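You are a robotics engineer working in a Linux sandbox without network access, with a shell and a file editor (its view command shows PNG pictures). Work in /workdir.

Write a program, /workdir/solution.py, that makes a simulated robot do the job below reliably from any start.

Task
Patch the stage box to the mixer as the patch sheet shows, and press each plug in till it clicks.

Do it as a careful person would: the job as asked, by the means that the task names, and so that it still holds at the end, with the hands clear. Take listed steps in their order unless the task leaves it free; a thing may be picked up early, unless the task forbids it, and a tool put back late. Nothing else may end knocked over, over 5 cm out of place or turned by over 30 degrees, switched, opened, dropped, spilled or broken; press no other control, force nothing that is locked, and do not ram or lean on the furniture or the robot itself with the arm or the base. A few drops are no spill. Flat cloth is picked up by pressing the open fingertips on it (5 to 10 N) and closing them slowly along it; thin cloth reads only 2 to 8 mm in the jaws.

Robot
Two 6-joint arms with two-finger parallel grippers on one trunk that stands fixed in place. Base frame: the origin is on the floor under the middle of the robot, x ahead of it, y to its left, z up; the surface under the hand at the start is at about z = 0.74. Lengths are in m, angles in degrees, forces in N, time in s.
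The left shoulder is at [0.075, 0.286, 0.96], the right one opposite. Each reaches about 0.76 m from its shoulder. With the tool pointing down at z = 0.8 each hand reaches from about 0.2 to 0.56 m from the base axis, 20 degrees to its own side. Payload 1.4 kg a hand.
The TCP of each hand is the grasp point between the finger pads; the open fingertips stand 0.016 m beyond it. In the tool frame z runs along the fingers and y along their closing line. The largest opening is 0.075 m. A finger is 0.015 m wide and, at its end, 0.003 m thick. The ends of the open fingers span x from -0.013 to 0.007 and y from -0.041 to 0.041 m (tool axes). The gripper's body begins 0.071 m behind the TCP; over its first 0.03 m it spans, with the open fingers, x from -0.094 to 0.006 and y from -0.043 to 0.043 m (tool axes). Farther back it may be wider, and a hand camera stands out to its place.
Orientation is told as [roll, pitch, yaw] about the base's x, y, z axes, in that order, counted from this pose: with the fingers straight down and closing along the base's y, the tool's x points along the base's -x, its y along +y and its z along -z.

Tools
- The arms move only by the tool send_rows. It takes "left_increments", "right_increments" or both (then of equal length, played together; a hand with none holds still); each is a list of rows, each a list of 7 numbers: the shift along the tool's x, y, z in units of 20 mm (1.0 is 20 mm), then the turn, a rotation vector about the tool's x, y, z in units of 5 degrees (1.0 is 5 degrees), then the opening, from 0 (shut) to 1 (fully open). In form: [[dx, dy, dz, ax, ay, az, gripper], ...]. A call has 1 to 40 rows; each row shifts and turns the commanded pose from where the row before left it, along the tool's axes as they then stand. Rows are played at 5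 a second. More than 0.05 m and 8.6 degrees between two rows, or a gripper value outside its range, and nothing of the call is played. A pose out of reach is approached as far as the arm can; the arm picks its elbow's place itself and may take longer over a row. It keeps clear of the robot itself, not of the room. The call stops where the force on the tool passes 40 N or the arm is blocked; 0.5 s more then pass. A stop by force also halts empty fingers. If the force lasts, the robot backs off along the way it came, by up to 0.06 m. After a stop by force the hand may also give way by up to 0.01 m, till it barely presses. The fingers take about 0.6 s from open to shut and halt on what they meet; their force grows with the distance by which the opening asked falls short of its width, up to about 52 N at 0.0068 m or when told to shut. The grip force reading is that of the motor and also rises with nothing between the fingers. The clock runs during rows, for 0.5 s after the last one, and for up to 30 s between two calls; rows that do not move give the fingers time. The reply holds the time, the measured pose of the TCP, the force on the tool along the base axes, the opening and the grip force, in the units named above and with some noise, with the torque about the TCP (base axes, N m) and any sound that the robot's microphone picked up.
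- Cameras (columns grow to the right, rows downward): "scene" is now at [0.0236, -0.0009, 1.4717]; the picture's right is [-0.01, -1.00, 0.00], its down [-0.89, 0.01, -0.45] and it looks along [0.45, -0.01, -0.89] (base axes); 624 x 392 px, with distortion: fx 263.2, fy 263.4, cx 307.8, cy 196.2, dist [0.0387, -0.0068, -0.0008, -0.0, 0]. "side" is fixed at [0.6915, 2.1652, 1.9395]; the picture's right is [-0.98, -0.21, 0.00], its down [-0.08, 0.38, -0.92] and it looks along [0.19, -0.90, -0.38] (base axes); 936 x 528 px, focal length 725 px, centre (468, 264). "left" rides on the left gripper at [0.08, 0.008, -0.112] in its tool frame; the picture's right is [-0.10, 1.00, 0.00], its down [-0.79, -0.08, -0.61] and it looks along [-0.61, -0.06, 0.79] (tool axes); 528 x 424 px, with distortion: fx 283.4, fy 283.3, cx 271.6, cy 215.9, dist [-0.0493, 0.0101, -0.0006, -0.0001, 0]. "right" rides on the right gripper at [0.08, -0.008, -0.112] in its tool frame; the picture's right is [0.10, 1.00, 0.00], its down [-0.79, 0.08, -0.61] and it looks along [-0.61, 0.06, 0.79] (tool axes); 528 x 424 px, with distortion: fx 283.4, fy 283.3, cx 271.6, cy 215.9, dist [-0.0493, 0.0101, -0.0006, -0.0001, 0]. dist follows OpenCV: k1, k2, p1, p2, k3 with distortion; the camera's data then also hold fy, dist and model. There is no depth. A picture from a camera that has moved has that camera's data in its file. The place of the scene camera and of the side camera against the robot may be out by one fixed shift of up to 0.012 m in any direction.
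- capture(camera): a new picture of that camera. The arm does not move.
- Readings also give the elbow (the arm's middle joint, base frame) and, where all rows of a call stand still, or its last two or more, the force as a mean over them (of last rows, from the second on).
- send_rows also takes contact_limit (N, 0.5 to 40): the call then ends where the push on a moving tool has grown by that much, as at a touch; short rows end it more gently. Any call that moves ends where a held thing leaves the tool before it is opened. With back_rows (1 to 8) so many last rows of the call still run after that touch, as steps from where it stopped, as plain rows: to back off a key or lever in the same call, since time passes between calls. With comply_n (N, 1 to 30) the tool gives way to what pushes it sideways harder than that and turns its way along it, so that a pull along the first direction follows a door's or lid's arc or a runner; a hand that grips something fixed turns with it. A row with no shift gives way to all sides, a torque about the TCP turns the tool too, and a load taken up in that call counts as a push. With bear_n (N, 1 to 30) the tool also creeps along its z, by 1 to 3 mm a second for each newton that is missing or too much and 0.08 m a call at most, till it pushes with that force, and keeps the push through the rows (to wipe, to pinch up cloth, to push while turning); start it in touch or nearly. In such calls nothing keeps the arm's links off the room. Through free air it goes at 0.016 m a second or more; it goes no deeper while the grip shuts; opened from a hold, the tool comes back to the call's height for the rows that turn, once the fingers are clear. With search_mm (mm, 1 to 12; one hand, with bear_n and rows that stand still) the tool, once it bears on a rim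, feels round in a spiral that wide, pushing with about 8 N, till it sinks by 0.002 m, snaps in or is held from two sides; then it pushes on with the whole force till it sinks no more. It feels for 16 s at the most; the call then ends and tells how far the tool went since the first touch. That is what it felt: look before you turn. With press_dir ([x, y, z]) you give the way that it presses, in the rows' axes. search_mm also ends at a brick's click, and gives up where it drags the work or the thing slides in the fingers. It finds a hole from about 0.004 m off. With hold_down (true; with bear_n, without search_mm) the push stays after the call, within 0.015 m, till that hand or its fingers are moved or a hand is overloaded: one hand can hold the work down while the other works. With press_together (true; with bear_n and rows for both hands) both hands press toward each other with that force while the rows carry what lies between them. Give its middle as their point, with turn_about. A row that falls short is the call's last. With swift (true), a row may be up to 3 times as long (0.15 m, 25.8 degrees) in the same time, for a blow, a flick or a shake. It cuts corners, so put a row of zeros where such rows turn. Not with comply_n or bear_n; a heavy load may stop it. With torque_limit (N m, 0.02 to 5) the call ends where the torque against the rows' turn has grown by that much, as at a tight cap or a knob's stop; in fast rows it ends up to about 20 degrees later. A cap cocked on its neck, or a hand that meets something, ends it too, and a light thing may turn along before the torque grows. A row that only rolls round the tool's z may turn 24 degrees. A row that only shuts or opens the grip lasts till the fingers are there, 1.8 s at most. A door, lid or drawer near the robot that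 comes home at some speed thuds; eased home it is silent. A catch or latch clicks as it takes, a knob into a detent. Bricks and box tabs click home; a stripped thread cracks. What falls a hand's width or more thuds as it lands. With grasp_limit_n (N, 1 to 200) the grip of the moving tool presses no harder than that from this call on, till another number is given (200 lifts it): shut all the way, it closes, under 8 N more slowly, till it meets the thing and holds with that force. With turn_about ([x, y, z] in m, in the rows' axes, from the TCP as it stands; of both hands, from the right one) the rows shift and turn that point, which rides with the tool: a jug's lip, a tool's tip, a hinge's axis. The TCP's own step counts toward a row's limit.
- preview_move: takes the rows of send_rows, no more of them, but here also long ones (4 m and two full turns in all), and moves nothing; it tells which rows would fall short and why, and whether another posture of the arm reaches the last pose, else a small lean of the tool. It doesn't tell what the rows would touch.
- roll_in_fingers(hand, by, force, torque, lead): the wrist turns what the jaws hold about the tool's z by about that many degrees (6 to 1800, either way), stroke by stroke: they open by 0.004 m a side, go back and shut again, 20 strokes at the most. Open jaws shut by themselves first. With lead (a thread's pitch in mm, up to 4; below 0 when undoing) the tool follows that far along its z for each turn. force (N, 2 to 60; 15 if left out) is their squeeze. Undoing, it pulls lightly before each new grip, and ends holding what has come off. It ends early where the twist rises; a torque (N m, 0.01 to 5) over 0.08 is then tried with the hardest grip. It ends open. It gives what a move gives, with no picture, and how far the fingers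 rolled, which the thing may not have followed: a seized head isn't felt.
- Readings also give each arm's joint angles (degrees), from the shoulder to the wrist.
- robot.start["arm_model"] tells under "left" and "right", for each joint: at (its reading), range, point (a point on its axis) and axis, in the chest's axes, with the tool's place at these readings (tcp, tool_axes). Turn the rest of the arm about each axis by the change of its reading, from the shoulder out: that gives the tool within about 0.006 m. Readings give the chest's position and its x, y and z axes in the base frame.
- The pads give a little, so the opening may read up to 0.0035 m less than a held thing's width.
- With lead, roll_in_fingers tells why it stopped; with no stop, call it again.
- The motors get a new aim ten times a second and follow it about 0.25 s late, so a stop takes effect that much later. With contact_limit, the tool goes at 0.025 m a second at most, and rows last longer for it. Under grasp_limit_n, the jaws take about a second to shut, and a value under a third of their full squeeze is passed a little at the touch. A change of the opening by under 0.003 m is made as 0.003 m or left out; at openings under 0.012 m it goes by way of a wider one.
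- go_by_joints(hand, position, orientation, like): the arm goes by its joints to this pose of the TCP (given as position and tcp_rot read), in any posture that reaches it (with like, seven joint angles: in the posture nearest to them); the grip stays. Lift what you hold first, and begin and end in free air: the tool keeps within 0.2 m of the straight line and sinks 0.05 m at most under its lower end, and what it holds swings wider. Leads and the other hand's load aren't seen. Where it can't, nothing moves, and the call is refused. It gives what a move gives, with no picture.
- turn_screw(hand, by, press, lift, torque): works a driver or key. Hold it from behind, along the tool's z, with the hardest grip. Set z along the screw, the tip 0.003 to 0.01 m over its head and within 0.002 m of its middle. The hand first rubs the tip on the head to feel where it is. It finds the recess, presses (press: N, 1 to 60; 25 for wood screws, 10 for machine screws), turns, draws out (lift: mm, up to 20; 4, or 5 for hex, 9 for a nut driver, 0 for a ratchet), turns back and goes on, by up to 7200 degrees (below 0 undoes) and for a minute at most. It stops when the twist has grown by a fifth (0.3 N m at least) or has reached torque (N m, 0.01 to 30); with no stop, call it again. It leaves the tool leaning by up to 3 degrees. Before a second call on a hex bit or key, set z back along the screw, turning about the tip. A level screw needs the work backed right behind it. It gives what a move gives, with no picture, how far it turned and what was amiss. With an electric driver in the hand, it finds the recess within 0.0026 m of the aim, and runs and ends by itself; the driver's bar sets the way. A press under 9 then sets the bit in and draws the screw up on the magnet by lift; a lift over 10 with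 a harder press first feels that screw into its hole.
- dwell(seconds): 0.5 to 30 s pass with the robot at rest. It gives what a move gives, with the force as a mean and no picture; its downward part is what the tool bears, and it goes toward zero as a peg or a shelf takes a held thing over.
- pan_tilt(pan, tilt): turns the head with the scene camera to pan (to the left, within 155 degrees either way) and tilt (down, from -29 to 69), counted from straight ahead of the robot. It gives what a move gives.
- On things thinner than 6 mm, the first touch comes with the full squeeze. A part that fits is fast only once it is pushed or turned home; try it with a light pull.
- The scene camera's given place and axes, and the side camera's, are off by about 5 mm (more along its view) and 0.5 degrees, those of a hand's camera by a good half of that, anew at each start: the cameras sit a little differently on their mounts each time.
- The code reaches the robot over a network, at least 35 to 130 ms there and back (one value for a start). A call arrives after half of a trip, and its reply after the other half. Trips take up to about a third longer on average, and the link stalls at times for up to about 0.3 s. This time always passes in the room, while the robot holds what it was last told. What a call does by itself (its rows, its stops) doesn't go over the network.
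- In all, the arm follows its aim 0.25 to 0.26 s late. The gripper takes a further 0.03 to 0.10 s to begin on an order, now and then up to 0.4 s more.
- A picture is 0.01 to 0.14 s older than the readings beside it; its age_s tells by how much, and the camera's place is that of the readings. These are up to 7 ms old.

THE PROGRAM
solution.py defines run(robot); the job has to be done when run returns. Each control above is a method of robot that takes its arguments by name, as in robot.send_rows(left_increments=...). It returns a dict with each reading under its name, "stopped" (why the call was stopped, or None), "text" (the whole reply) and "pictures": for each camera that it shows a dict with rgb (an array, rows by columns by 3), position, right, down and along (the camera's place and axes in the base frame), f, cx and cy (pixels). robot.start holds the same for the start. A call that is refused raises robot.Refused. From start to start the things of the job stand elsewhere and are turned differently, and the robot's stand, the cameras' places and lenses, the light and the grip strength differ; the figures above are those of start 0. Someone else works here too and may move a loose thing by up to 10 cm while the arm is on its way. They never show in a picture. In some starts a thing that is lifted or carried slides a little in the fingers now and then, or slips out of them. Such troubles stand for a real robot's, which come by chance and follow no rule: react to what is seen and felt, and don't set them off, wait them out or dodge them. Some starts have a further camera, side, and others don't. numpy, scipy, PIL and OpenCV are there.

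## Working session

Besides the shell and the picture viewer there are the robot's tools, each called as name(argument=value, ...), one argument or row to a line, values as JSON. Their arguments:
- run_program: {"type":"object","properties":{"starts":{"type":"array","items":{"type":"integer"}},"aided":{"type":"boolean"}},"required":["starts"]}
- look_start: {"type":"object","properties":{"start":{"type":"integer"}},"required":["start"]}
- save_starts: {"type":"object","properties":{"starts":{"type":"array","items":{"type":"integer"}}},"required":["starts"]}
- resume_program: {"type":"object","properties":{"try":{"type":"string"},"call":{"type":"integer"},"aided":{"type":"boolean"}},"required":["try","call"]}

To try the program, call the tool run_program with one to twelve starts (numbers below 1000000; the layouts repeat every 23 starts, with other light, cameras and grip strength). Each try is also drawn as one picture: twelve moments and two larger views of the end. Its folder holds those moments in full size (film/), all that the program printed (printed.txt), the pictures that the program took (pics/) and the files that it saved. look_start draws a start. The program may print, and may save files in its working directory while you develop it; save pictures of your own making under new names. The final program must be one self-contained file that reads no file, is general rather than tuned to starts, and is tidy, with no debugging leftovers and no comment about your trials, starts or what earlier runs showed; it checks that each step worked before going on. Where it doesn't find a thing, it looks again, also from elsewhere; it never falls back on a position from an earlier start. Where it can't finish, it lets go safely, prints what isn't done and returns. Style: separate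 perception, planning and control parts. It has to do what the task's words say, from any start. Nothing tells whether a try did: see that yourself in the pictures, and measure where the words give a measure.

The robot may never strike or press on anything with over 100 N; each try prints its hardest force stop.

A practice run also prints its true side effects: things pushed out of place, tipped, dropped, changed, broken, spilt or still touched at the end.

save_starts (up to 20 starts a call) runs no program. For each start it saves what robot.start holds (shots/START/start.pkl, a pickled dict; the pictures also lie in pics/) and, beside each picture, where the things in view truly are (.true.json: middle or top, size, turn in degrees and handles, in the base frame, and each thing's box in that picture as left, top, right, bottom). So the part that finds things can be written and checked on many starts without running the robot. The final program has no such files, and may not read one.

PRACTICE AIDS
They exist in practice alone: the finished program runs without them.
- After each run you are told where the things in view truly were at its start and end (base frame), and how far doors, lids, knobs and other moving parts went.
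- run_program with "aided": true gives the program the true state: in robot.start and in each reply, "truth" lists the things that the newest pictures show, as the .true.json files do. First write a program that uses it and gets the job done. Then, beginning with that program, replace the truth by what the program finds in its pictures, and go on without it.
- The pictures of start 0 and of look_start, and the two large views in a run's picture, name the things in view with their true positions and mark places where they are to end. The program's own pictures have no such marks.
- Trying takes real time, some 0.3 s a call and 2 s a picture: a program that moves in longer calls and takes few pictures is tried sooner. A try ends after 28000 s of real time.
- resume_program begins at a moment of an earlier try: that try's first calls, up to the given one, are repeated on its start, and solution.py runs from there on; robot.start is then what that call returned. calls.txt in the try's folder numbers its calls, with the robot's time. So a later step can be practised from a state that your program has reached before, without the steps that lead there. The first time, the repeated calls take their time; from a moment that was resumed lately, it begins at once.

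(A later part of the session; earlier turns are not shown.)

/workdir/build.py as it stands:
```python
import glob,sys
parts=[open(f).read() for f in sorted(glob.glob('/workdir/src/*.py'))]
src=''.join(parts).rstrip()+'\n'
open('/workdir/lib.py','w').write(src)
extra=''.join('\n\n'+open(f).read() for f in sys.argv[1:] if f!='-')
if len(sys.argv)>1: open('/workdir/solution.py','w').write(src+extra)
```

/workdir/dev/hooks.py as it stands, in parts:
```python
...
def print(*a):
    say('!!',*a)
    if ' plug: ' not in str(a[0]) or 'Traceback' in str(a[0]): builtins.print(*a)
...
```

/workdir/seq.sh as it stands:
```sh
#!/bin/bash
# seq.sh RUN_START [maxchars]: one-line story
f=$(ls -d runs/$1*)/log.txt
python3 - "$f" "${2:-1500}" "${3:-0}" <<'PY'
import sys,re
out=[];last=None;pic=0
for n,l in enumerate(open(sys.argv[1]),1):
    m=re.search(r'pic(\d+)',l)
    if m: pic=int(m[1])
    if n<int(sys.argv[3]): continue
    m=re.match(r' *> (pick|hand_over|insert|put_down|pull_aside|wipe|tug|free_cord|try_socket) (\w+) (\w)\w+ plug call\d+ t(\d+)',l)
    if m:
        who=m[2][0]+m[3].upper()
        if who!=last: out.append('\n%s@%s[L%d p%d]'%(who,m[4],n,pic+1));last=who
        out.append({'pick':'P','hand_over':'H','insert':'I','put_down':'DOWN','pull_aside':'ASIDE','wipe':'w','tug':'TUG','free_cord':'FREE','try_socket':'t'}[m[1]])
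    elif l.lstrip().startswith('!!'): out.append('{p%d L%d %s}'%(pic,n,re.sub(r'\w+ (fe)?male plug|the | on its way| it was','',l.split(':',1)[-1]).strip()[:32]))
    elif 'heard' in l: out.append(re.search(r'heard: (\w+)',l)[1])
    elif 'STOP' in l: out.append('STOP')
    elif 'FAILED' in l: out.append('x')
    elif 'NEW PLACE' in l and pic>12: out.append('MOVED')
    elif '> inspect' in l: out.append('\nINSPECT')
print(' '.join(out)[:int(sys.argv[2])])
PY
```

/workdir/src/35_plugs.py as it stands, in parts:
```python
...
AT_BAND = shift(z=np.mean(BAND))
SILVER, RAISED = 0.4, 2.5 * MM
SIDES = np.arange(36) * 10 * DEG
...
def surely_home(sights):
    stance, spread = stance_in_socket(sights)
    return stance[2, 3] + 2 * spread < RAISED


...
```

```bash
cd /workdir && cat > t71.py <<'EOF'
import re,glob,numpy as np,collections
D=collections.defaultdict(list)
for f in glob.glob('runs/03[459]_*/log.txt'):
    for l in open(f):
        if 'look_into_sockets' in l:
            for n,v in re.findall(r"'(\w+ \w+) plug': np.float64\(([-\d.]+)\)",l): D[n].append(float(v))
for n in sorted(D): v=np.array(D[n]);print(n,len(v),'med %.1f sd %.1f'%(np.median(v),v[v<4].std()),np.sort(v)[-4:])
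EOF
python3 t71.py; ./seq.sh 035_start104 6000 | tail -c 2500; echo; ./seq.sh 035_start100 9000 | tail -c 2000
```

```text
blue female 35 med 0.8 sd 1.0 [7.  7.  7.  7.1]
blue male 27 med 0.5 sd 0.3 [0.8 0.9 1.  1.4]
green female 26 med 0.4 sd 0.4 [0.6 1.  1.  1.8]
green male 27 med 0.2 sd 0.3 [0.5 0.5 0.5 1.4]
orange female 28 med 0.6 sd 0.9 [2.5 2.5 2.6 2.7]
orange male 27 med 0.2 sd 0.5 [1.3 1.3 1.3 1.5]
red female 26 med 0.3 sd 0.5 [0.8 0.8 0.8 1. ]
red male 27 med 0.0 sd 0.2 [0.3 0.3 0.3 0.5]
yellow female 26 med 0.2 sd 0.4 [0.7 0.9 1.1 1.3]
yellow male 27 med 0.4 sd 0.5 [0.8 1.2 1.3 1.5]

gF@138[L45 p20] P H H I t snap 
bF@303[L118 p38] P H I t snap 
oF@416[L182 p53] P H I t snap 
oM@539[L245 p67] P {p71 L262 is no longer before left hand} P H x {p72 L278 left arm was held up} FREE H x {p77 L289 left arm was held up} FREE TUG H I t snap 
yF@763[L335 p88] P H {p94 L359 is no longer before right hand} H {p97 L368 is no longer before right hand} H {p100 L377 is no longer before right hand} DOWN 
rF@920[L380 p101] P H I t {p111 L413 stage box is not where} I t snap 
rM@1100[L465 p120] P H I t snap 
yF@1226[L521 p134] P H I t snap 
yM@1365[L582 p148] P H I t snap 
bM@1483[L642 p163] P {p177 L677 is nowhere to be seen} P {p191 L712 is nowhere to be seen} P {p193 L722 is no longer where} 
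gM@1755[L724 p194] P H H I t snap 
bM@1917[L790 p212] P {p224 L816 is nowhere to be seen} P ASIDE P {p251 L876 is nowhere to be seen} P {p254 L886 !! TIME UP} {p254 L887 !! SEATED 9 oM3 yF3 bM5 rF1}


gF@130[L39 p20] P H H I t snap 
bF@284[L118 p40] P H H I t snap 
oF@441[L190 p58] P H I t snap 
oM@561[L252 p72] P H I t snap 
yF@696[L308 p88] P H I t snap 
rF@832[L373 p103] P H I t snap 
rM@961[L434 p117] P H x {p121 L455 right arm was held up} FREE H x {p121 L462 right arm was held up} FREE TUG H x {p121 L470 right arm was held up} FREE DOWN 
yM@1069[L475 p122] P H I t snap 
bM@1187[L531 p136] P H I t snap 
gM@1352[L594 p152] P {p158 L612 right hand did not get to its pl} P x {p162 L630 right hand did not get to its pl} P ASIDE P H H H H H I t snap 
rM@1891[L757 p204] P {p214 L773 is nowhere to be seen} P {p226 L796 is nowhere to be seen} P {p232 L814 is no longer where} P {p239 L833 is no longer where} P {p242 L845 is no longer before left hand} P {p246 L861 !! TIME UP} {p246 L862 !! SEATED 9 gM2 rM8}
```

```bash
cd /workdir && sed -i 's/SILVER, RAISED = 0.4, 2.5 \* MM/SILVER, RAISED = 0.4, 3.2 * MM/; s/stance\[2, 3\] + 2 \* spread < RAISED/stance[2, 3] + 2.5 * spread < RAISED/' src/35_plugs.py && python3 build.py; sed -n 757,862p runs/035_start100/log.txt | grep -vE "scan pic[0-9]+ *$|settle|share.*/" | cut -c1-150
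```

```text
> pick red male plug call1529 t1891 cpu174
 > locate red male plug call1529 t1891 cpu174
  pic204 left fit red male share 0.17 n9 sc0.7 fr1.08 st0 [ -6.1 -22.4  16.7 -29.7  -4.9   0.8] BAD
!! red male plug: the red male plug is nowhere to be seen
> recover red male plug call1559 t1978 cpu203
> pick red male plug call1559 t1978 cpu203
 > locate red male plug call1559 t1978 cpu203
  pic215 left fit red male share 0.59 n48 sc3.5 fr0.74 st1 [ -15.5   13.4   39.9  -12.5  -14.9 -160.8] BAD
   found red male fr0.89 s0.87 n37 sc3.0 st1 [393.9  41.9 750. ] [ 0.1 -0.9  0.3]
  scan pic222 rm[396  21 758]
  pic223 left fit red male share 0.58 n31 sc3.1 fr0.75 st0 [ 0.5 -3.   1.6 -0.9 -2.1  0.2] BAD
!! red male plug: the red male plug is nowhere to be seen
> recover red male plug call1587 t2068 cpu237
> pick red male plug call1587 t2068 cpu237
 > locate red male plug call1587 t2068 cpu237
  pic227 left fit red male share 0.53 n43 sc3.1 fr0.77 st1 [  5.7  -8.4   2.1  -3.2  -3.5 -63.1] BAD
   found red male fr0.75 s0.76 n36 sc3.7 st0 [394.6  41.7 743.4] [ 0.1 -0.9  0.3]
  scan pic230 rm[397  21 750]
   found red male fr0.70 s0.85 n45 sc3.7 st0 [392.6  39.8 743.1] [ 0.1 -0.9  0.3]
  scan pic231 rm[395  19 750]
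 picks ['6.8 left N-2 b-90 f148 o29', '7.2 left N-1 b105 f178 o29']
 pic232 left fit red male share 0.36 n29 sc0.9 fr0.74 st1 [  3.9   3.5  -0.2   0.   -1.  151.7] BAD
!! red male plug: the red male plug is no longer where it was
> recover red male plug call1601 t2110 cpu254
> pick red male plug call1621 t2130 cpu254
 > locate red male plug call1621 t2130 cpu254
  pic233 left fit red male share 0.51 n41 sc3.5 fr0.78 st1 [   4.8   -2.5    0.8   -3.8    0.9 -119.5] BAD
   found red male fr0.87 s0.71 n38 sc3.5 st0 [396.   50.8 767.3] [ 0.1 -1.   0.2]
  scan pic237 rm[398  29 772]
   found red male fr0.83 s0.77 n41 sc3.5 st0 [394.5  39.5 744. ] [ 0.1 -1.   0.2]
  scan pic238 rm[397  18 748]
 picks ['9.5 right N-2 b-90 f-159 o29', '9.7 right N-1 b-75 f176 o29']
 pic239 right fit red male share 0.25 n13 sc-0.2 fr0.73 st0 [-2.1 -4.8  4.7  2.5  4.3 -0. ] BAD
!! red male plug: the red male plug is no longer where it was
> recover red male plug call1641 t2201 cpu285
> pick red male plug call1668 t2228 cpu285
 > locate red male plug call1668 t2228 cpu285
   found red male fr0.90 s0.68 n36 sc3.5 st0 [394.   42.5 740.9] [ 0.1 -1.   0.2]
  scan pic240 rm[397  21 746]
 picks ['9.8 left N5 b125 f-173 o38', '10.6 right N-2 b-90 f-160 o29']
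 pic241 left fit red male share 0.81 n40 sc1.6 fr0.59 st0 [ 7.8  2.2  3.1 -3.2  4.5  0. ] 
 pic242 left fit red male share 0.66 n32 sc1.1 fr0.55 st1 [  -0.2    1.2   -2.1   -1.7    1.4 -108.4] BAD
!! red male plug: the red male plug is no longer before the left hand
> recover red male plug call1676 t2252 cpu293
> pick red male plug call1693 t2269 cpu293
 > locate red male plug call1693 t2269 cpu293
  pic243 left fit red male share 0.58 n47 sc3.3 fr0.76 st1 [  -6.1   -4.1    1.8   -7.7    1.1 -159.5] BAD
   found red male fr0.78 s0.82 n39 sc3.5 st0 [394.7  40.6 744.6] [ 0.1 -1.   0.2]
  scan pic245 rm[396  19 750]
   found red male fr0.87 s0.76 n40 sc3.7 st0 [395.9  41.3 755.5] [ 0.1 -0.9  0.4]
  scan pic246 rm[399  22 765]
 picks ['10.0 left N6 b-90 f147 o29', '10.8 left N-2 b-75 f147 o29']
!! TIME UP
!! SEATED 9 gM2 rM8
```

```bash
cd /workdir && python3 multi.py 035/100:215,223,231,232,241,242 -s 0.9 -c 3; cat multi.py | head -30
```

```text
"""python3 multi.py RUN:pic,pic RUN:pic ... [-c cols] [-s scale] [-r]"""
from show import *
a=sys.argv[1:];opt=lambda k,d:float(a.pop(a.index(k)+1)) if k in a else d
sc=opt('-s',1.0);cols=int(opt('-c',3));raw='-r' in a;ims=[];names=[]
for x in a:
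    if x[0]=='-': continue
    run,ns=x.split(':');L,pic,d=load(run.replace('/','_start'))
    for n in [k for part in ns.split(',') for k in range(int(part.split('-')[0]),int(part.split('-')[-1])+1)]:
        p=pic(n);im=cv2.resize(np.ascontiguousarray(p.rgb[...,::-1]),None,fx=sc,fy=sc,interpolation=cv2.INTER_CUBIC if sc>1 else cv2.INTER_AREA)
        for f in L['fits']:
            if f[1]!=n or raw: continue
            p.pose=f[2]
            if f[0]=='plug': dots(im,p.project(apply(f[5],plug_edges(p,f[5],f[3],f[4],f[6])[:,:3])),sc,(255,0,255))
            else: dots(im,p.project(apply(f[4],PANEL_EDGES[f[3]][:,:3])),sc,(0,255,0))
        ims.append(im);names.append(f'{run}:{n} {p.hand[0]}')
mont(ims,cols,'v/a.png',1,names)
```

View /workdir/v/a.png

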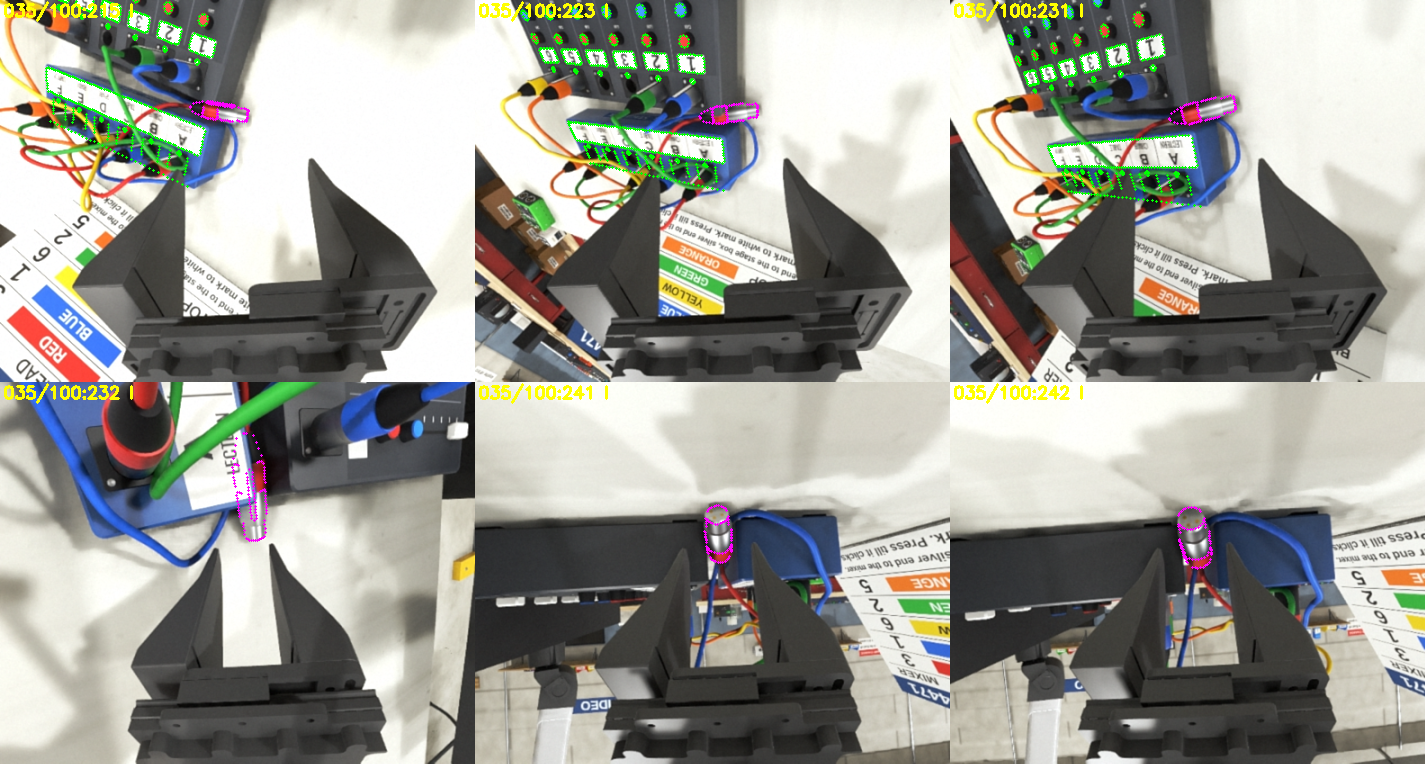

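```bash
cd /workdir && (sed -n 642,722p runs/035_start104/log.txt;  sed -n 790,887p runs/035_start104/log.txt) | grep -vE "scan pic[0-9]+ *$|settle|share.*/|> (recover|locate)" | cut -c1-130
```

```text
> pick blue male plug call1221 t1483 cpu109
   found blue female fr0.35 s0.79 n42 sc3.1 st0 [ 415.9 -101.7  752.4] [ 0.4 -0.6  0.7]
  scan pic163 bm[ 424 -116  767]
  pic164 right fit blue male share 0.71 n22 sc1.5 fr0.52 st0 [-3.4 -4.6 -6.5  5.7  5.4 -2.4] BAD
   found blue female fr0.36 s0.76 n36 sc2.6 st0 [421.5 -87.7 739.7] [ 0.4 -0.6  0.7]
  scan pic169 bm[ 430 -101  755]
  pic170 right fit blue male share 0.77 n26 sc1.6 fr0.46 st0 [ 7.6  2.5 10.9  0.9 -2.  -0.2] 
   found blue female fr0.33 s0.81 n43 sc3.3 st0 [414.9 -98.9 755.4] [ 0.4 -0.5  0.8]
  scan pic171 bm[ 423 -110  773]
  pic172 right fit blue male share 0.73 n21 sc2.7 fr0.44 st0 [ 4.6  8.2  8.8  4.4 -5.2 -0. ] 
   found blue female fr0.21 s0.84 n43 sc3.2 st0 [ 414.9 -116.3  774.2] [ 0.3 -0.6  0.7]
  scan pic174 bm[ 422 -129  791]
   found blue female fr0.15 s0.75 n37 sc2.6 st0 [524.5 -24.1 752.1] [-0.2 -1.  -0. ]
  scan pic175 bm[519 -46 751]
!! blue male plug: the blue male plug is nowhere to be seen
> pick blue male plug call1258 t1596 cpu154
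  pic178 left fit blue male share 0.14 n7 sc0.9 fr1.11 st0 [-29.4  11.2 -24.9   1.3  -1.2  -0. ] BAD
   found blue female fr0.34 s0.81 n43 sc3.3 st0 [ 413.8 -101.2  751.8] [ 0.4 -0.5  0.8]
  scan pic179 bm[ 422 -113  769]
  pic180 right fit blue male share 0.81 n25 sc1.6 fr0.43 st0 [ 1.6 -3.   0.6  2.2 -5.5 -1.8] 
   found blue female fr0.39 s0.73 n39 sc3.3 st0 [ 415.8 -101.6  753.8] [ 0.4 -0.6  0.7]
   found blue male fr0.50 s0.76 n38 sc2.5 st0 [ 513.4 -120.7  739.8] [-0.3 -0.6  0.8]
  scan pic183 bm[ 507 -133  757]
   found blue female fr0.31 s0.85 n40 sc2.9 st0 [ 427.4 -112.4  791.2] [ 0.3 -0.6  0.8]
  scan pic184 bm[ 435 -125  808]
   found blue female fr0.35 s0.72 n37 sc2.9 st0 [ 536.9 -145.3  732.1] [-0.5 -0.3  0.8]
   found blue male fr0.41 s0.71 n38 sc3.2 st0 [405.7 -83.4 774.3] [ 0.4 -0.7  0.6]
  scan pic187 bm[415 -99 787]
  pic188 right fit blue male share 0.81 n21 sc2.2 fr0.58 st0 [-26.7  -3.    9.3  -2.1  13.    0. ] 
!! blue male plug: the blue male plug is nowhere to be seen
> pick blue male plug call1296 t1716 cpu192
   found blue female fr0.22 s0.76 n38 sc3.0 st1 [ 417.2 -108.5  773.4] [ 0.3 -0.6  0.8]
  scan pic192 bm[ 425 -121  790]
 picks ['4.7 right R43 b45 f40 o29', '4.8 right R43 b45 f10 o29']
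 pic193 right fit blue male share 0.35 n22 sc2.4 fr0.46 st1 [ -0.4  -1.8 -14.   -0.1   1.7  84.5] BAD
!! blue male plug: the blue male plug is no longer where it was
> pick blue male plug call1459 t1917 cpu210
  pic212 right fit blue male share 0.75 n30 sc3.3 fr0.48 st0 [ -3.5  -2.  -11.3  -1.9  -0.7  13. ] 
   found blue female fr0.16 s0.86 n40 sc2.7 st0 [416.8 -97.7 752. ] [ 0.4 -0.5  0.8]
  scan pic215 bm[ 425 -109  769]
  pic216 right fit blue male share 0.78 n25 sc1.5 fr0.44 st0 [ 2.5 -0.7  3.  -0.4 -0.   0.1] 
   found blue female fr0.36 s0.80 n43 sc3.5 st0 [ 414.8 -100.   751.2] [ 0.4 -0.6  0.7]
  scan pic217 bm[ 423 -112  768]
   found blue male fr0.42 s0.73 n38 sc2.5 st0 [ 524.3 -253.1  734.6] [-0.3 -0.6  0.7]
  scan pic218 bm[ 517 -267  750]
!! blue male plug: the blue male plug is nowhere to be seen
> pick blue male plug call1494 t2027 cpu253
  pic225 right fit blue male share 0.36 n16 sc2.8 fr0.87 st0 [ 24.  -31.7  36.9 -33.5   6.    0. ] BAD
   found blue female fr0.26 s0.86 n41 sc2.5 st0 [417.4 -99.  753.7] [ 0.4 -0.5  0.8]
  scan pic234 bm[ 425 -111  771]
   found blue female fr0.23 s0.84 n43 sc3.2 st0 [ 417.6 -101.   767.9] [ 0.3 -0.5  0.8]
  scan pic235 bm[ 425 -113  785]
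 picks ['7.7 right R78 b70 f174 o30', '7.8 right R43 b45 f-156 o29']
 pic236 right fit blue male share 0.78 n37 sc3.6 fr0.32 st0 [-4.7  1.1 -8.6  1.6  2.1  4.7] 
 pic237 right fit blue male share 0.73 n35 sc3.6 fr0.37 st0 [ 0.3  0.1 -1.8 -0.1 -1.  -2.9] 
 grip w0.0
 > pull_aside blue male plug call1529 t2135 cpu285
> pick blue male plug call1535 t2146 cpu285
  pic238 left fit blue male share 0.22 n12 sc0.7 fr1.04 st0 [  9.5   5.   41.  -24.   -3.2   0. ] BAD
   found blue male fr0.43 s0.79 n42 sc2.7 st0 [ 420.8 -103.1  743.9] [ 0.3 -0.5  0.8]
  scan pic239 bm[ 428 -114  762]
  pic240 right fit blue male share 0.98 n30 sc2.4 fr0.49 st0 [ 13.  -10.    7.3 -17.9  -9.8  -0. ] 
   found blue female fr0.38 s0.71 n38 sc2.4 st0 [422.2 -80.6 759.4] [ 0.3 -0.6  0.7]
  scan pic243 bm[429 -94 775]
  pic244 right fit blue male share 0.19 n4 sc0.9 fr0.80 st1 [ -12.8   -4.2    1.9  -16.2    9.8 -132.6] BAD
   found blue female fr0.39 s0.83 n44 sc3.1 st0 [396.4 -73.5 781.2] [ 0.5 -0.7  0.5]
  scan pic246 bm[408 -89 792]
  pic247 right fit blue male share 0.60 n24 sc2.8 fr0.32 st1 [ -39.9  -14.4    3.7    1.4   -9.7 -176.6] BAD
!! blue male plug: the blue male plug is nowhere to be seen
> pick blue male plug call1578 t2278 cpu327
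  pic252 left fit blue male share 0.43 n25 sc1.6 fr0.43 st1 [  0.2  -0.8  29.4   5.8 -12.5 -15. ] BAD
  pic253 right fit blue male share 0.05 n2 sc-1.0 fr0.21 st0 [-0.1  0.1  0.7 -2.7 -2.4 -0. ] BAD
  pic254 left fit blue male share 0.18 n8 sc-0.9 fr0.16 st0 [-0.1  0.3 -5.1 -4.6 -2.4 -0. ] BAD
!! TIME UP
!! SEATED 9 oM3 yF3 bM5 rF1
```

```bash
cd /workdir && python3 multi.py 035/104:163,164,172,180,193,237 -s 0.9 -c 3
```

```text
(no output)
```

View /workdir/v/a.png

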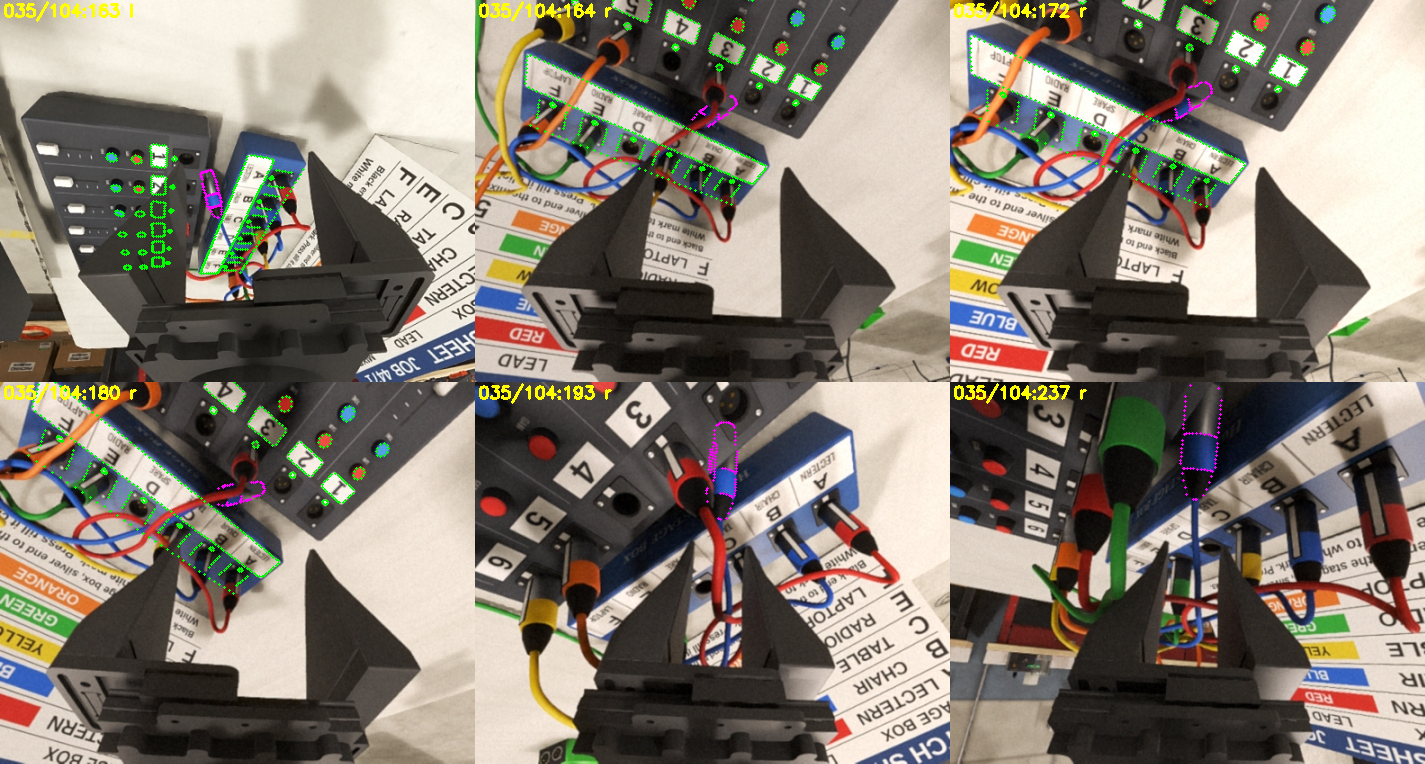

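```bash
cd /workdir && cat show.py; sed -n 130,250p src/20_picture.py; cat src/12_gripper.py | sed -n 35,65p; grep -n "class Solid" -A32 src/10_geometry.py
```

```text
"""python3 show.py RUN pics... [-s scale] [-c cols] [-z (crop round the fit)] [-r raw]"""
from lib import *
import pickle,sys,glob,json
from mont import mont
def load(run):
    d=glob.glob(f'runs/{int(run):03d}_start*')[0] if str(run).isdigit() else glob.glob(f'runs/{run}*')[0]
    L=pickle.load(open(d+'/log.pkl','rb'))
    files=sorted((f for f in glob.glob(d+'/pics/*.png') if not f.split('/')[-1].startswith('000')),key=lambda f:int(f.split('/')[-1].split('_')[0]))
    files=[f for f in files if f.endswith(('left.png','right.png'))]
    def pic(n):
        f=files[n-1];j=json.load(open(f[:-4]+'.json'));m=L['pics'][n]
        p=Picture(dict(rgb=cv2.imread(f)[...,::-1],f=m['focal'][0],fy=m['focal'][1],cx=m['centre'][0],cy=m['centre'][1],dist=m['distortion'],right=X,down=Y,along=Z,position=np.zeros(3)))
        p.pose,p.grippers,p.hand,p.read,p.n=m['pose'],m['grippers'],m['hand'],m['read'],n;p.tool=p.grippers[0][1]
        return p
    return L,pic,d
def dots(im,px,sc,col):
    for q in px: cv2.circle(im,tuple(int(round(x)) for x in np.clip((q+.5)*sc-.5,-50,5000)),1,col,-1)
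if __name__=='__main__':
    a=sys.argv[2:];opt=lambda k,d:float(a.pop(a.index(k)+1)) if k in a else d
    sc=opt('-s',1.5);cols=int(opt('-c',2));zoom='-z' in a;raw='-r' in a
    ns=[]
    for x in a:
        if x[0]!='-': ns+=list(range(int(x.split(':')[0]),int(x.split(':')[-1])+1))
    L,pic,d=load(sys.argv[1]);ims=[]
    for n in ns:
        p=pic(n);im=cv2.resize(np.ascontiguousarray(p.rgb[...,::-1]),None,fx=sc,fy=sc,interpolation=cv2.INTER_CUBIC);c=np.array([264,150])
        for f in L['fits']:
            if f[1]!=n: continue
            p.pose=f[2]
            if f[0]=='plug':
                if not raw: dots(im,p.project(apply(f[5],plug_edges(p,f[5],f[3],f[4],f[6])[:,:3])),sc,(255,0,255))
                if f[7] is not None:
                    c=p.project(apply(f[7],20*MM*Z))
                    if not raw: dots(im,p.project(apply(f[7],np.linspace(-.011,.057,8)[:,None]*Z)),sc,(0,255,255))
            elif not raw: dots(im,p.project(apply(f[4],PANEL_EDGES[f[3]][:,:3])),sc,(0,255,0))
        if zoom:
            x,y=(np.clip(c,(110,110),(418,314))*sc).astype(int);r=int(110*sc);im=im[y-r:y+r,x-r:x+r]
        ims.append(im)
    mont(ims,cols,'v/a.png',1,[f'{n} {L["pics"][n]["hand"]}' for n in ns])
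            self.add_line(middle + out - short, middle + out + short, spacing, unit(out) * (-1 if bright else 1), **more)

    def add_circle(self, middle, radius, count, bright=True, **more):
        out = ring(np.arange(count) * 2 * np.pi / count)
        self.add(middle + radius * out, np.cross(Z, out), -out if bright else out, **more)

    def table(self):
        return np.vstack(self.parts)


def ring(angles):
    return np.stack([np.cos(angles), np.sin(angles), np.zeros_like(angles)], -1)


def find_edges(picture, pose, edges, reach):
    """Looks for each model edge along its normal in the picture.

    Returns the normals, how far along them (in pixels) the edges were found, and weights (0: not found).
    """
    points = apply(pose, edges[:, :3])
    pixels = picture.project(points)
    tangent = unit(picture.project(points + 1e-4 * edges[:, 3:6] @ pose[:3, :3].T) - pixels)
    normal = np.c_[tangent[:, 1], -tangent[:, 0]]
    brighter = picture.project(points + 1e-4 * edges[:, 6:9] @ pose[:3, :3].T) - pixels
    normal *= np.where((brighter * normal).sum(1) < 0, -1, 1)[:, None]
    offsets = np.arange(-reach - 1.5, reach + 1.51, 0.5)
    line = pixels[:, None] + offsets[:, None] * normal[:, None]
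    light = sum(picture.sample(line + k * tangent[:, None], method=cv2.INTER_CUBIC) for k in (-0.7, 0.7)) / 2
    profile = (light * edges[:, None, 9:12]).sum(-1)
    slope, offsets = profile[:, 2:] - profile[:, :-2], offsets[1:-1]
    slope = np.where(edges[:, 13:14] > 0, np.abs(slope), slope)
    contrast = slope / np.sqrt(np.maximum(light.max(-1)[:, 1:-1], 0) + 0.02)
    peak = (slope[:, 1:-1] >= slope[:, :-2]) & (slope[:, 1:-1] > slope[:, 2:])
    merit = peak * np.minimum(contrast[:, 1:-1], 0.25) * np.exp(-(offsets[1:-1] / reach) ** 2)
    rows, best = np.arange(len(edges)), merit.argmax(1) + 1
    before, at, after = (slope[rows, best + k] for k in (-1, 0, 1))
    found = offsets[best] + 0.25 * (before - after) / np.minimum(before - 2 * at + after, -1e-9)
    weight = np.clip((contrast[rows, best] - 0.02) / 0.08, 0, 1) * (merit.max(1) > 0)
    return normal, found, weight * edges[:, 12] * picture.inside(pixels, reach + 2)


class Fit:
    """A fitted pose, its information matrix (for a shift and a turn in its own axes), and how many of the model's
    edges in view were found."""

    def __init__(self, pose, information, count, expected):
        self.pose, self.information, self.count, self.expected = pose, information, count, expected
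        self.share = count / max(expected, 1)
        self.merit = count - 0.6 * (expected - count)

    def covariance(self):
        return np.linalg.inv(self.information + np.diag([1.0] * 3 + [0.1] * 3))


def fit_pose(picture, model, pose, stiffness, reaches, prior=None):
    """Fits the pose of a model to its edges in a picture.

    `model(pose)` gives the edges to look for. The pose is drawn toward `prior` (else toward where it starts) with the
    information matrix `stiffness`. Bright areas spread a little in a picture, which is fitted too.
    """
    prior = pose if prior is None else prior
    usual_spread = spread = 0.1
    for reach in reaches:
        edges = model(pose)
        if len(edges) < 12:
            return Fit(pose, np.zeros((6, 6)), 0.0, 0.0)
        normal, found, weight = find_edges(picture, pose, edges, reach)
        target = picture.project(apply(pose, edges[:, :3])) + found[:, None] * normal
        signed = 1.0 * (edges[:, 13] == 0)
        for _ in range(3):
            points = apply(pose, edges[:, :3])
            pixels = picture.project(points + 1e-5 * np.r_[np.zeros((1, 3)), pose[:3, :3].T][:, None])
            error = ((pixels[0] - target) * normal).sum(1) - spread * signed
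            slope = ((pixels[1:] - pixels[0]) * normal).sum(2).T / 1e-5
            jacobian = np.c_[slope, np.cross(edges[:, :3], slope), -signed]
            trust = weight / (1 + (error / (0.15 + 0.15 * reach)) ** 2) / 0.4 ** 2
            data = jacobian.T @ (jacobian * trust[:, None]) + np.diag([0] * 6 + [0.15 ** -2])
            pull = jacobian.T @ (error * trust) + np.r_[stiffness @ step_between(prior, pose),
                                                        (spread - usual_spread) * 0.15 ** -2]
            step = -np.linalg.solve(data + np.pad(stiffness, (0, 1)), pull)
            pose, spread = pose @ step_pose(step[:6]), spread + step[6]
    matched = edges[(weight > 0.2 * edges[:, 12]) & (np.abs(error) < 0.9), 12].sum()
    return Fit(pose, data[:6, :6] - np.outer(data[6, :6], data[6, :6]) / data[6, 6], matched, edges[:, 12].sum())


def springs(shifts, turns, about=np.eye(4)):
    """Information matrix of a pose known to within these shifts and turns along the axes of `about`, a frame given in
    the pose's own frame."""
    back = about[:3, :3].T
    carry = np.zeros((6, 6))
    carry[:3, :3] = carry[3:, 3:] = back
    carry[:3, 3:] = back @ np.cross(np.eye(3), about[:3, 3]).T
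    spreads = np.r_[np.broadcast_to(shifts, 3), np.broadcast_to(turns, 3)]
    return carry.T @ np.diag(spreads ** -2.0) @ carry


def finger_edges():
    """The outline of the fully open fingers as the hand's own camera sees it."""
    edges = Edges()
    for side in (-1, 1):
        end, tip, kink, shoulder, back, root = (np.array([
            (7, 1, 14.5), (7, 2.5, 16), (7, 7.5, -12.3), (7, 21.8, -46.5), (-18.6, 0, -1), (-45, 1.8, -30.4)
        ]) * MM + FULL_OPENING / 2 * Y) * (1, side, 1)
        edges.add(end, Y, Z, weight=3)
        for a, b, outward in ((tip, kink, 1), (kink, shoulder, 1), (back, root, -1)):
            edges.add_line(a + 0.1 * (b - a), b - 0.1 * (b - a), 3 * MM, outward * side * Y)
    return edges.table()


def fit_mount(hand, pictures):
    """Fits the camera's pose on its gripper to the open fingers, in the mean of some pictures."""
    mean = copy(pictures[0])
    mean.light, mean.pose = np.mean([picture.light for picture in pictures], 0), CAMERA_MOUNT[hand]
    edges, stiffness = finger_edges(), springs(5 * MM, 0.25 * DEG, mean.pose)
    starts = mean.pose @ frame(position=box_corners(*[(-4 * MM, 4 * MM)] * 3)) @ inverse(mean.pose)
    return max((fit_pose(mean, lambda _: edges, start, stiffness, (12, 8, 5, 3, 2, 2), np.eye(4)) for start in starts),
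               key=lambda fit: fit.count)


    parts = [np.vstack(part) * (1, side, 1) for side in (-1, 1) for part in (sections[:2], sections[1:])]
    parts += [box_corners((-94, 7), (-50, 50), (-86, -64)), box_corners((-80, -8), (-36, 36), (-160, -86))]
    solids = [Solid(part * MM, 0.012 if k in (0, 2) else 0.02) for k, part in enumerate(parts)]
    camera = apply(CAMERA_MOUNT[hand], box_corners((-14, 14), (-14, 14), (-26, 2)) * MM)
    stalk = box_corners((-10, 80), (-5, 5), (-128, -116)) * MM + 8 * MM * SIDE[hand] * Y
    return solids + [Solid(stalk), Solid(camera)]


def gripper_gap(hand, opening, points):
    """How far points, given in the tool frame, are from the gripper."""
    return np.min([solid.gap(points) for solid in gripper_solids(hand, round(opening / MM))], 0)


@lru_cache(maxsize=None)
def gripper_planes(hand, millimetres):
    """The planes of a gripper's solids in one array; those with fewer planes repeat some."""
    solids = gripper_solids(hand, millimetres)
    return np.array([np.resize(solid.planes, (max(len(solid.planes) for solid in solids), 4)) for solid in solids])


def gripper_hides(hand, opening, eye, points, margin):
    """Whether the gripper, grown by a margin, lies between the eye and each point; all in the tool frame."""
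    planes = gripper_planes(hand, round(opening / MM))
    start = planes[..., :3] @ eye + planes[..., 3] - margin
    apart = start.max(1) > 14 * MM
    rate = planes[apart, :, :3] @ (points - eye).T
    crossing = -start[apart, :, None] / np.where(np.abs(rate) < 1e-9, 1e-9, rate)
    enter = np.maximum(np.where(rate < 0, crossing, 0).max(1), 0)
    return (enter < np.minimum(np.where(rate >= 0, crossing, 1).min(1), 1)).any(0)
```

```bash
cd /workdir && grep -n "\.shows(\|behind_panels\|PANEL_SOLIDS\|gripper_hides" src/*.py | cut -c1-190; sed -n 1,34p src/12_gripper.py; sed -n 1,22p src/30_panels.py
```

```text
src/12_gripper.py:55:def gripper_hides(hand, opening, eye, points, margin):
src/20_picture.py:59:            seen &= ~gripper_hides(hand, opening, apply(back, self.pose[:3, 3]), apply(back, points), margin)
src/30_panels.py:94:        return edges[picture.shows(points, 2 * MM) & (on_knob | ~picture.under_cords(points))]
src/35_plugs.py:57:    return table[picture.shows(points) & ~picture.under_cords(points, colour) & (with_nose | (table[:, 2] > 0))]
src/35_plugs.py:77:        self.shown = np.ones(bulge.shape, bool) if unhidden else picture.shows(points[0]).reshape(bulge.shape)
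src/35_plugs.py:125:    shown = picture.shows(points, 0.5 * MM).reshape(6, -1, 1)
src/35_plugs.py:206:    shown = (picture.shows(points) & ~picture.under_cords(points, colour)).reshape(len(SIDES), -1).mean(1)
src/40_sheet.py:36:    fit = max((fit_pose(picture, lambda at: edges[picture.shows(apply(at, edges[:, :3]), 2 * MM)], pose,
src/40_sheet.py:57:    shown = picture.shows(points, 2 * MM)
src/60_space.py:8:PANEL_SOLIDS = {name: Solid(box_corners(PANEL_X[name], (-PANEL_HALF_WIDTH, PANEL_HALF_WIDTH), (-PANEL_HEIGHT, 0)))
src/60_space.py:84:        solids += [(self.calibration.panel(name), PANEL_SOLIDS[name]) for name in self.calibration.place_of]
src/60_space.py:107:        gaps = [PANEL_SOLIDS[name].gap(apply(inverse(self.calibration.panel(name)), points)) for name in self.calibration.place_of]
src/60_space.py:110:    def behind_panels(self, points, eyes):
src/60_space.py:240:             + 0.6 * farther ** 2 + ramp(margins, 15 * DEG, 4 * DEG) + room.behind_panels(target, apply(tools, CAMERA_MOUNT[hand][:3, 3])))
src/65_grasps.py:92:        hidden = gripper_hides(giver, HELD_OPENING, apply(inverse(held), eyes[k]), apply(inverse(held), near_side), MM)
src/80_job.py:136:            seen = [picture.shows(points + 0.03 * way) for way in (X, -X, Y, -Y)] + [
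src/80_job.py:137:                unit(eye - points)[:, 2] > STEEP, ~self.room.behind_panels(points, eye), ~picture.under_cords(points)]
class Solid:
    """A convex solid: its bounding planes, and points on its edges."""

    def __init__(self, corners, spacing=0.02):
        corners = np.asarray(corners, float)
        hull = ConvexHull(corners)
        self.planes = np.unique(hull.equations.round(5), axis=0)
        touching = np.abs(corners @ self.planes[:, :3].T + self.planes[:, 3]) < 1e-4
        lines = [(a, b) for i, a in enumerate(corners) for j, b in enumerate(corners[:i])
                 if (touching[i] & touching[j]).sum() >= 2]
        self.points = np.vstack([corners] + [np.linspace(a, b, 2 + int(np.linalg.norm(b - a) / spacing))[1:-1]
                                             for a, b in lines])

    def gap(self, points):
        """A lower bound on the distance of points from the solid, negative inside."""
        return (points @ self.planes[:, :3].T + self.planes[:, 3]).max(-1)


def box_corners(x, y, z):
    return np.array([(a, b, c) for a in x for b in y for c in z], float)


FULL_OPENING = 75 * MM
FINGERTIP = 16 * MM
CAMERA_MOUNT = {"left": step_pose([0.08018, 0.00765, -0.11135, -0.49633, -0.54757, 1.60148]),
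                "right": step_pose([0.08079, -0.00806, -0.11138, -0.53319, -0.48375, 1.41534])}
FINGER_SECTIONS = [((-4, 7), (0, 2.5), (16,)), ((-29, 7), (0.5, 7.5), (-12,)), ((-61, 7), (2, 22), (-47,)),
                   ((-86, 7), (3, 24), (-66,))]


@lru_cache(maxsize=None)
def gripper_solids(hand, millimetres):
    """Fingers, body and camera of a gripper in its tool frame, for an opening in whole millimetres."""
    sections = [box_corners(*section) + millimetres / 2 * Y for section in FINGER_SECTIONS]
# ======================================================================================================================
# Perception: the mixer and the stage box
# ======================================================================================================================
# A panel's frame lies in its top, in the middle of its row of sockets: z up, the white marks toward -x.

PANELS = ("mixer", "stage box")
SOCKET_NAMES = {"mixer": "123456", "stage box": "ABCDEF"}
SOCKET_PITCH = 44 * MM
SOCKET_Y = (2.5 - np.arange(6)) * SOCKET_PITCH
PANEL_HEIGHT, PANEL_HALF_WIDTH, FLANGE_HEIGHT = 52 * MM, 142 * MM, 0.9 * MM
PANEL_X = {"mixer": (-155 * MM, 25 * MM), "stage box": (-58 * MM, 25 * MM)}
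NOMINAL_TABLE = 0.74


def panel_edges(name):
    edges = Edges()
    for y in SOCKET_Y:
        edges.add_rectangle(np.array([-12.85 * MM, y, 1.6 * MM]), 2.25 * MM * X, 2.5 * MM * Y, 1.5 * MM)
        if name == "mixer":
            edges.add_rectangle(np.array([-29.8 * MM, y, 0]), 8.5 * MM * X, 15 * MM * Y, 3 * MM)
            edges.add_circle(np.array([-51.8 * MM, y, 9.2 * MM]), 5.1 * MM, 10, mix=(1, -0.5, -0.5), weight=0.7)
            edges.add_circle(np.array([-76.8 * MM, y, 9.2 * MM]), 5.1 * MM, 10, mix=(-1, 0, 1), weight=0.7)
```

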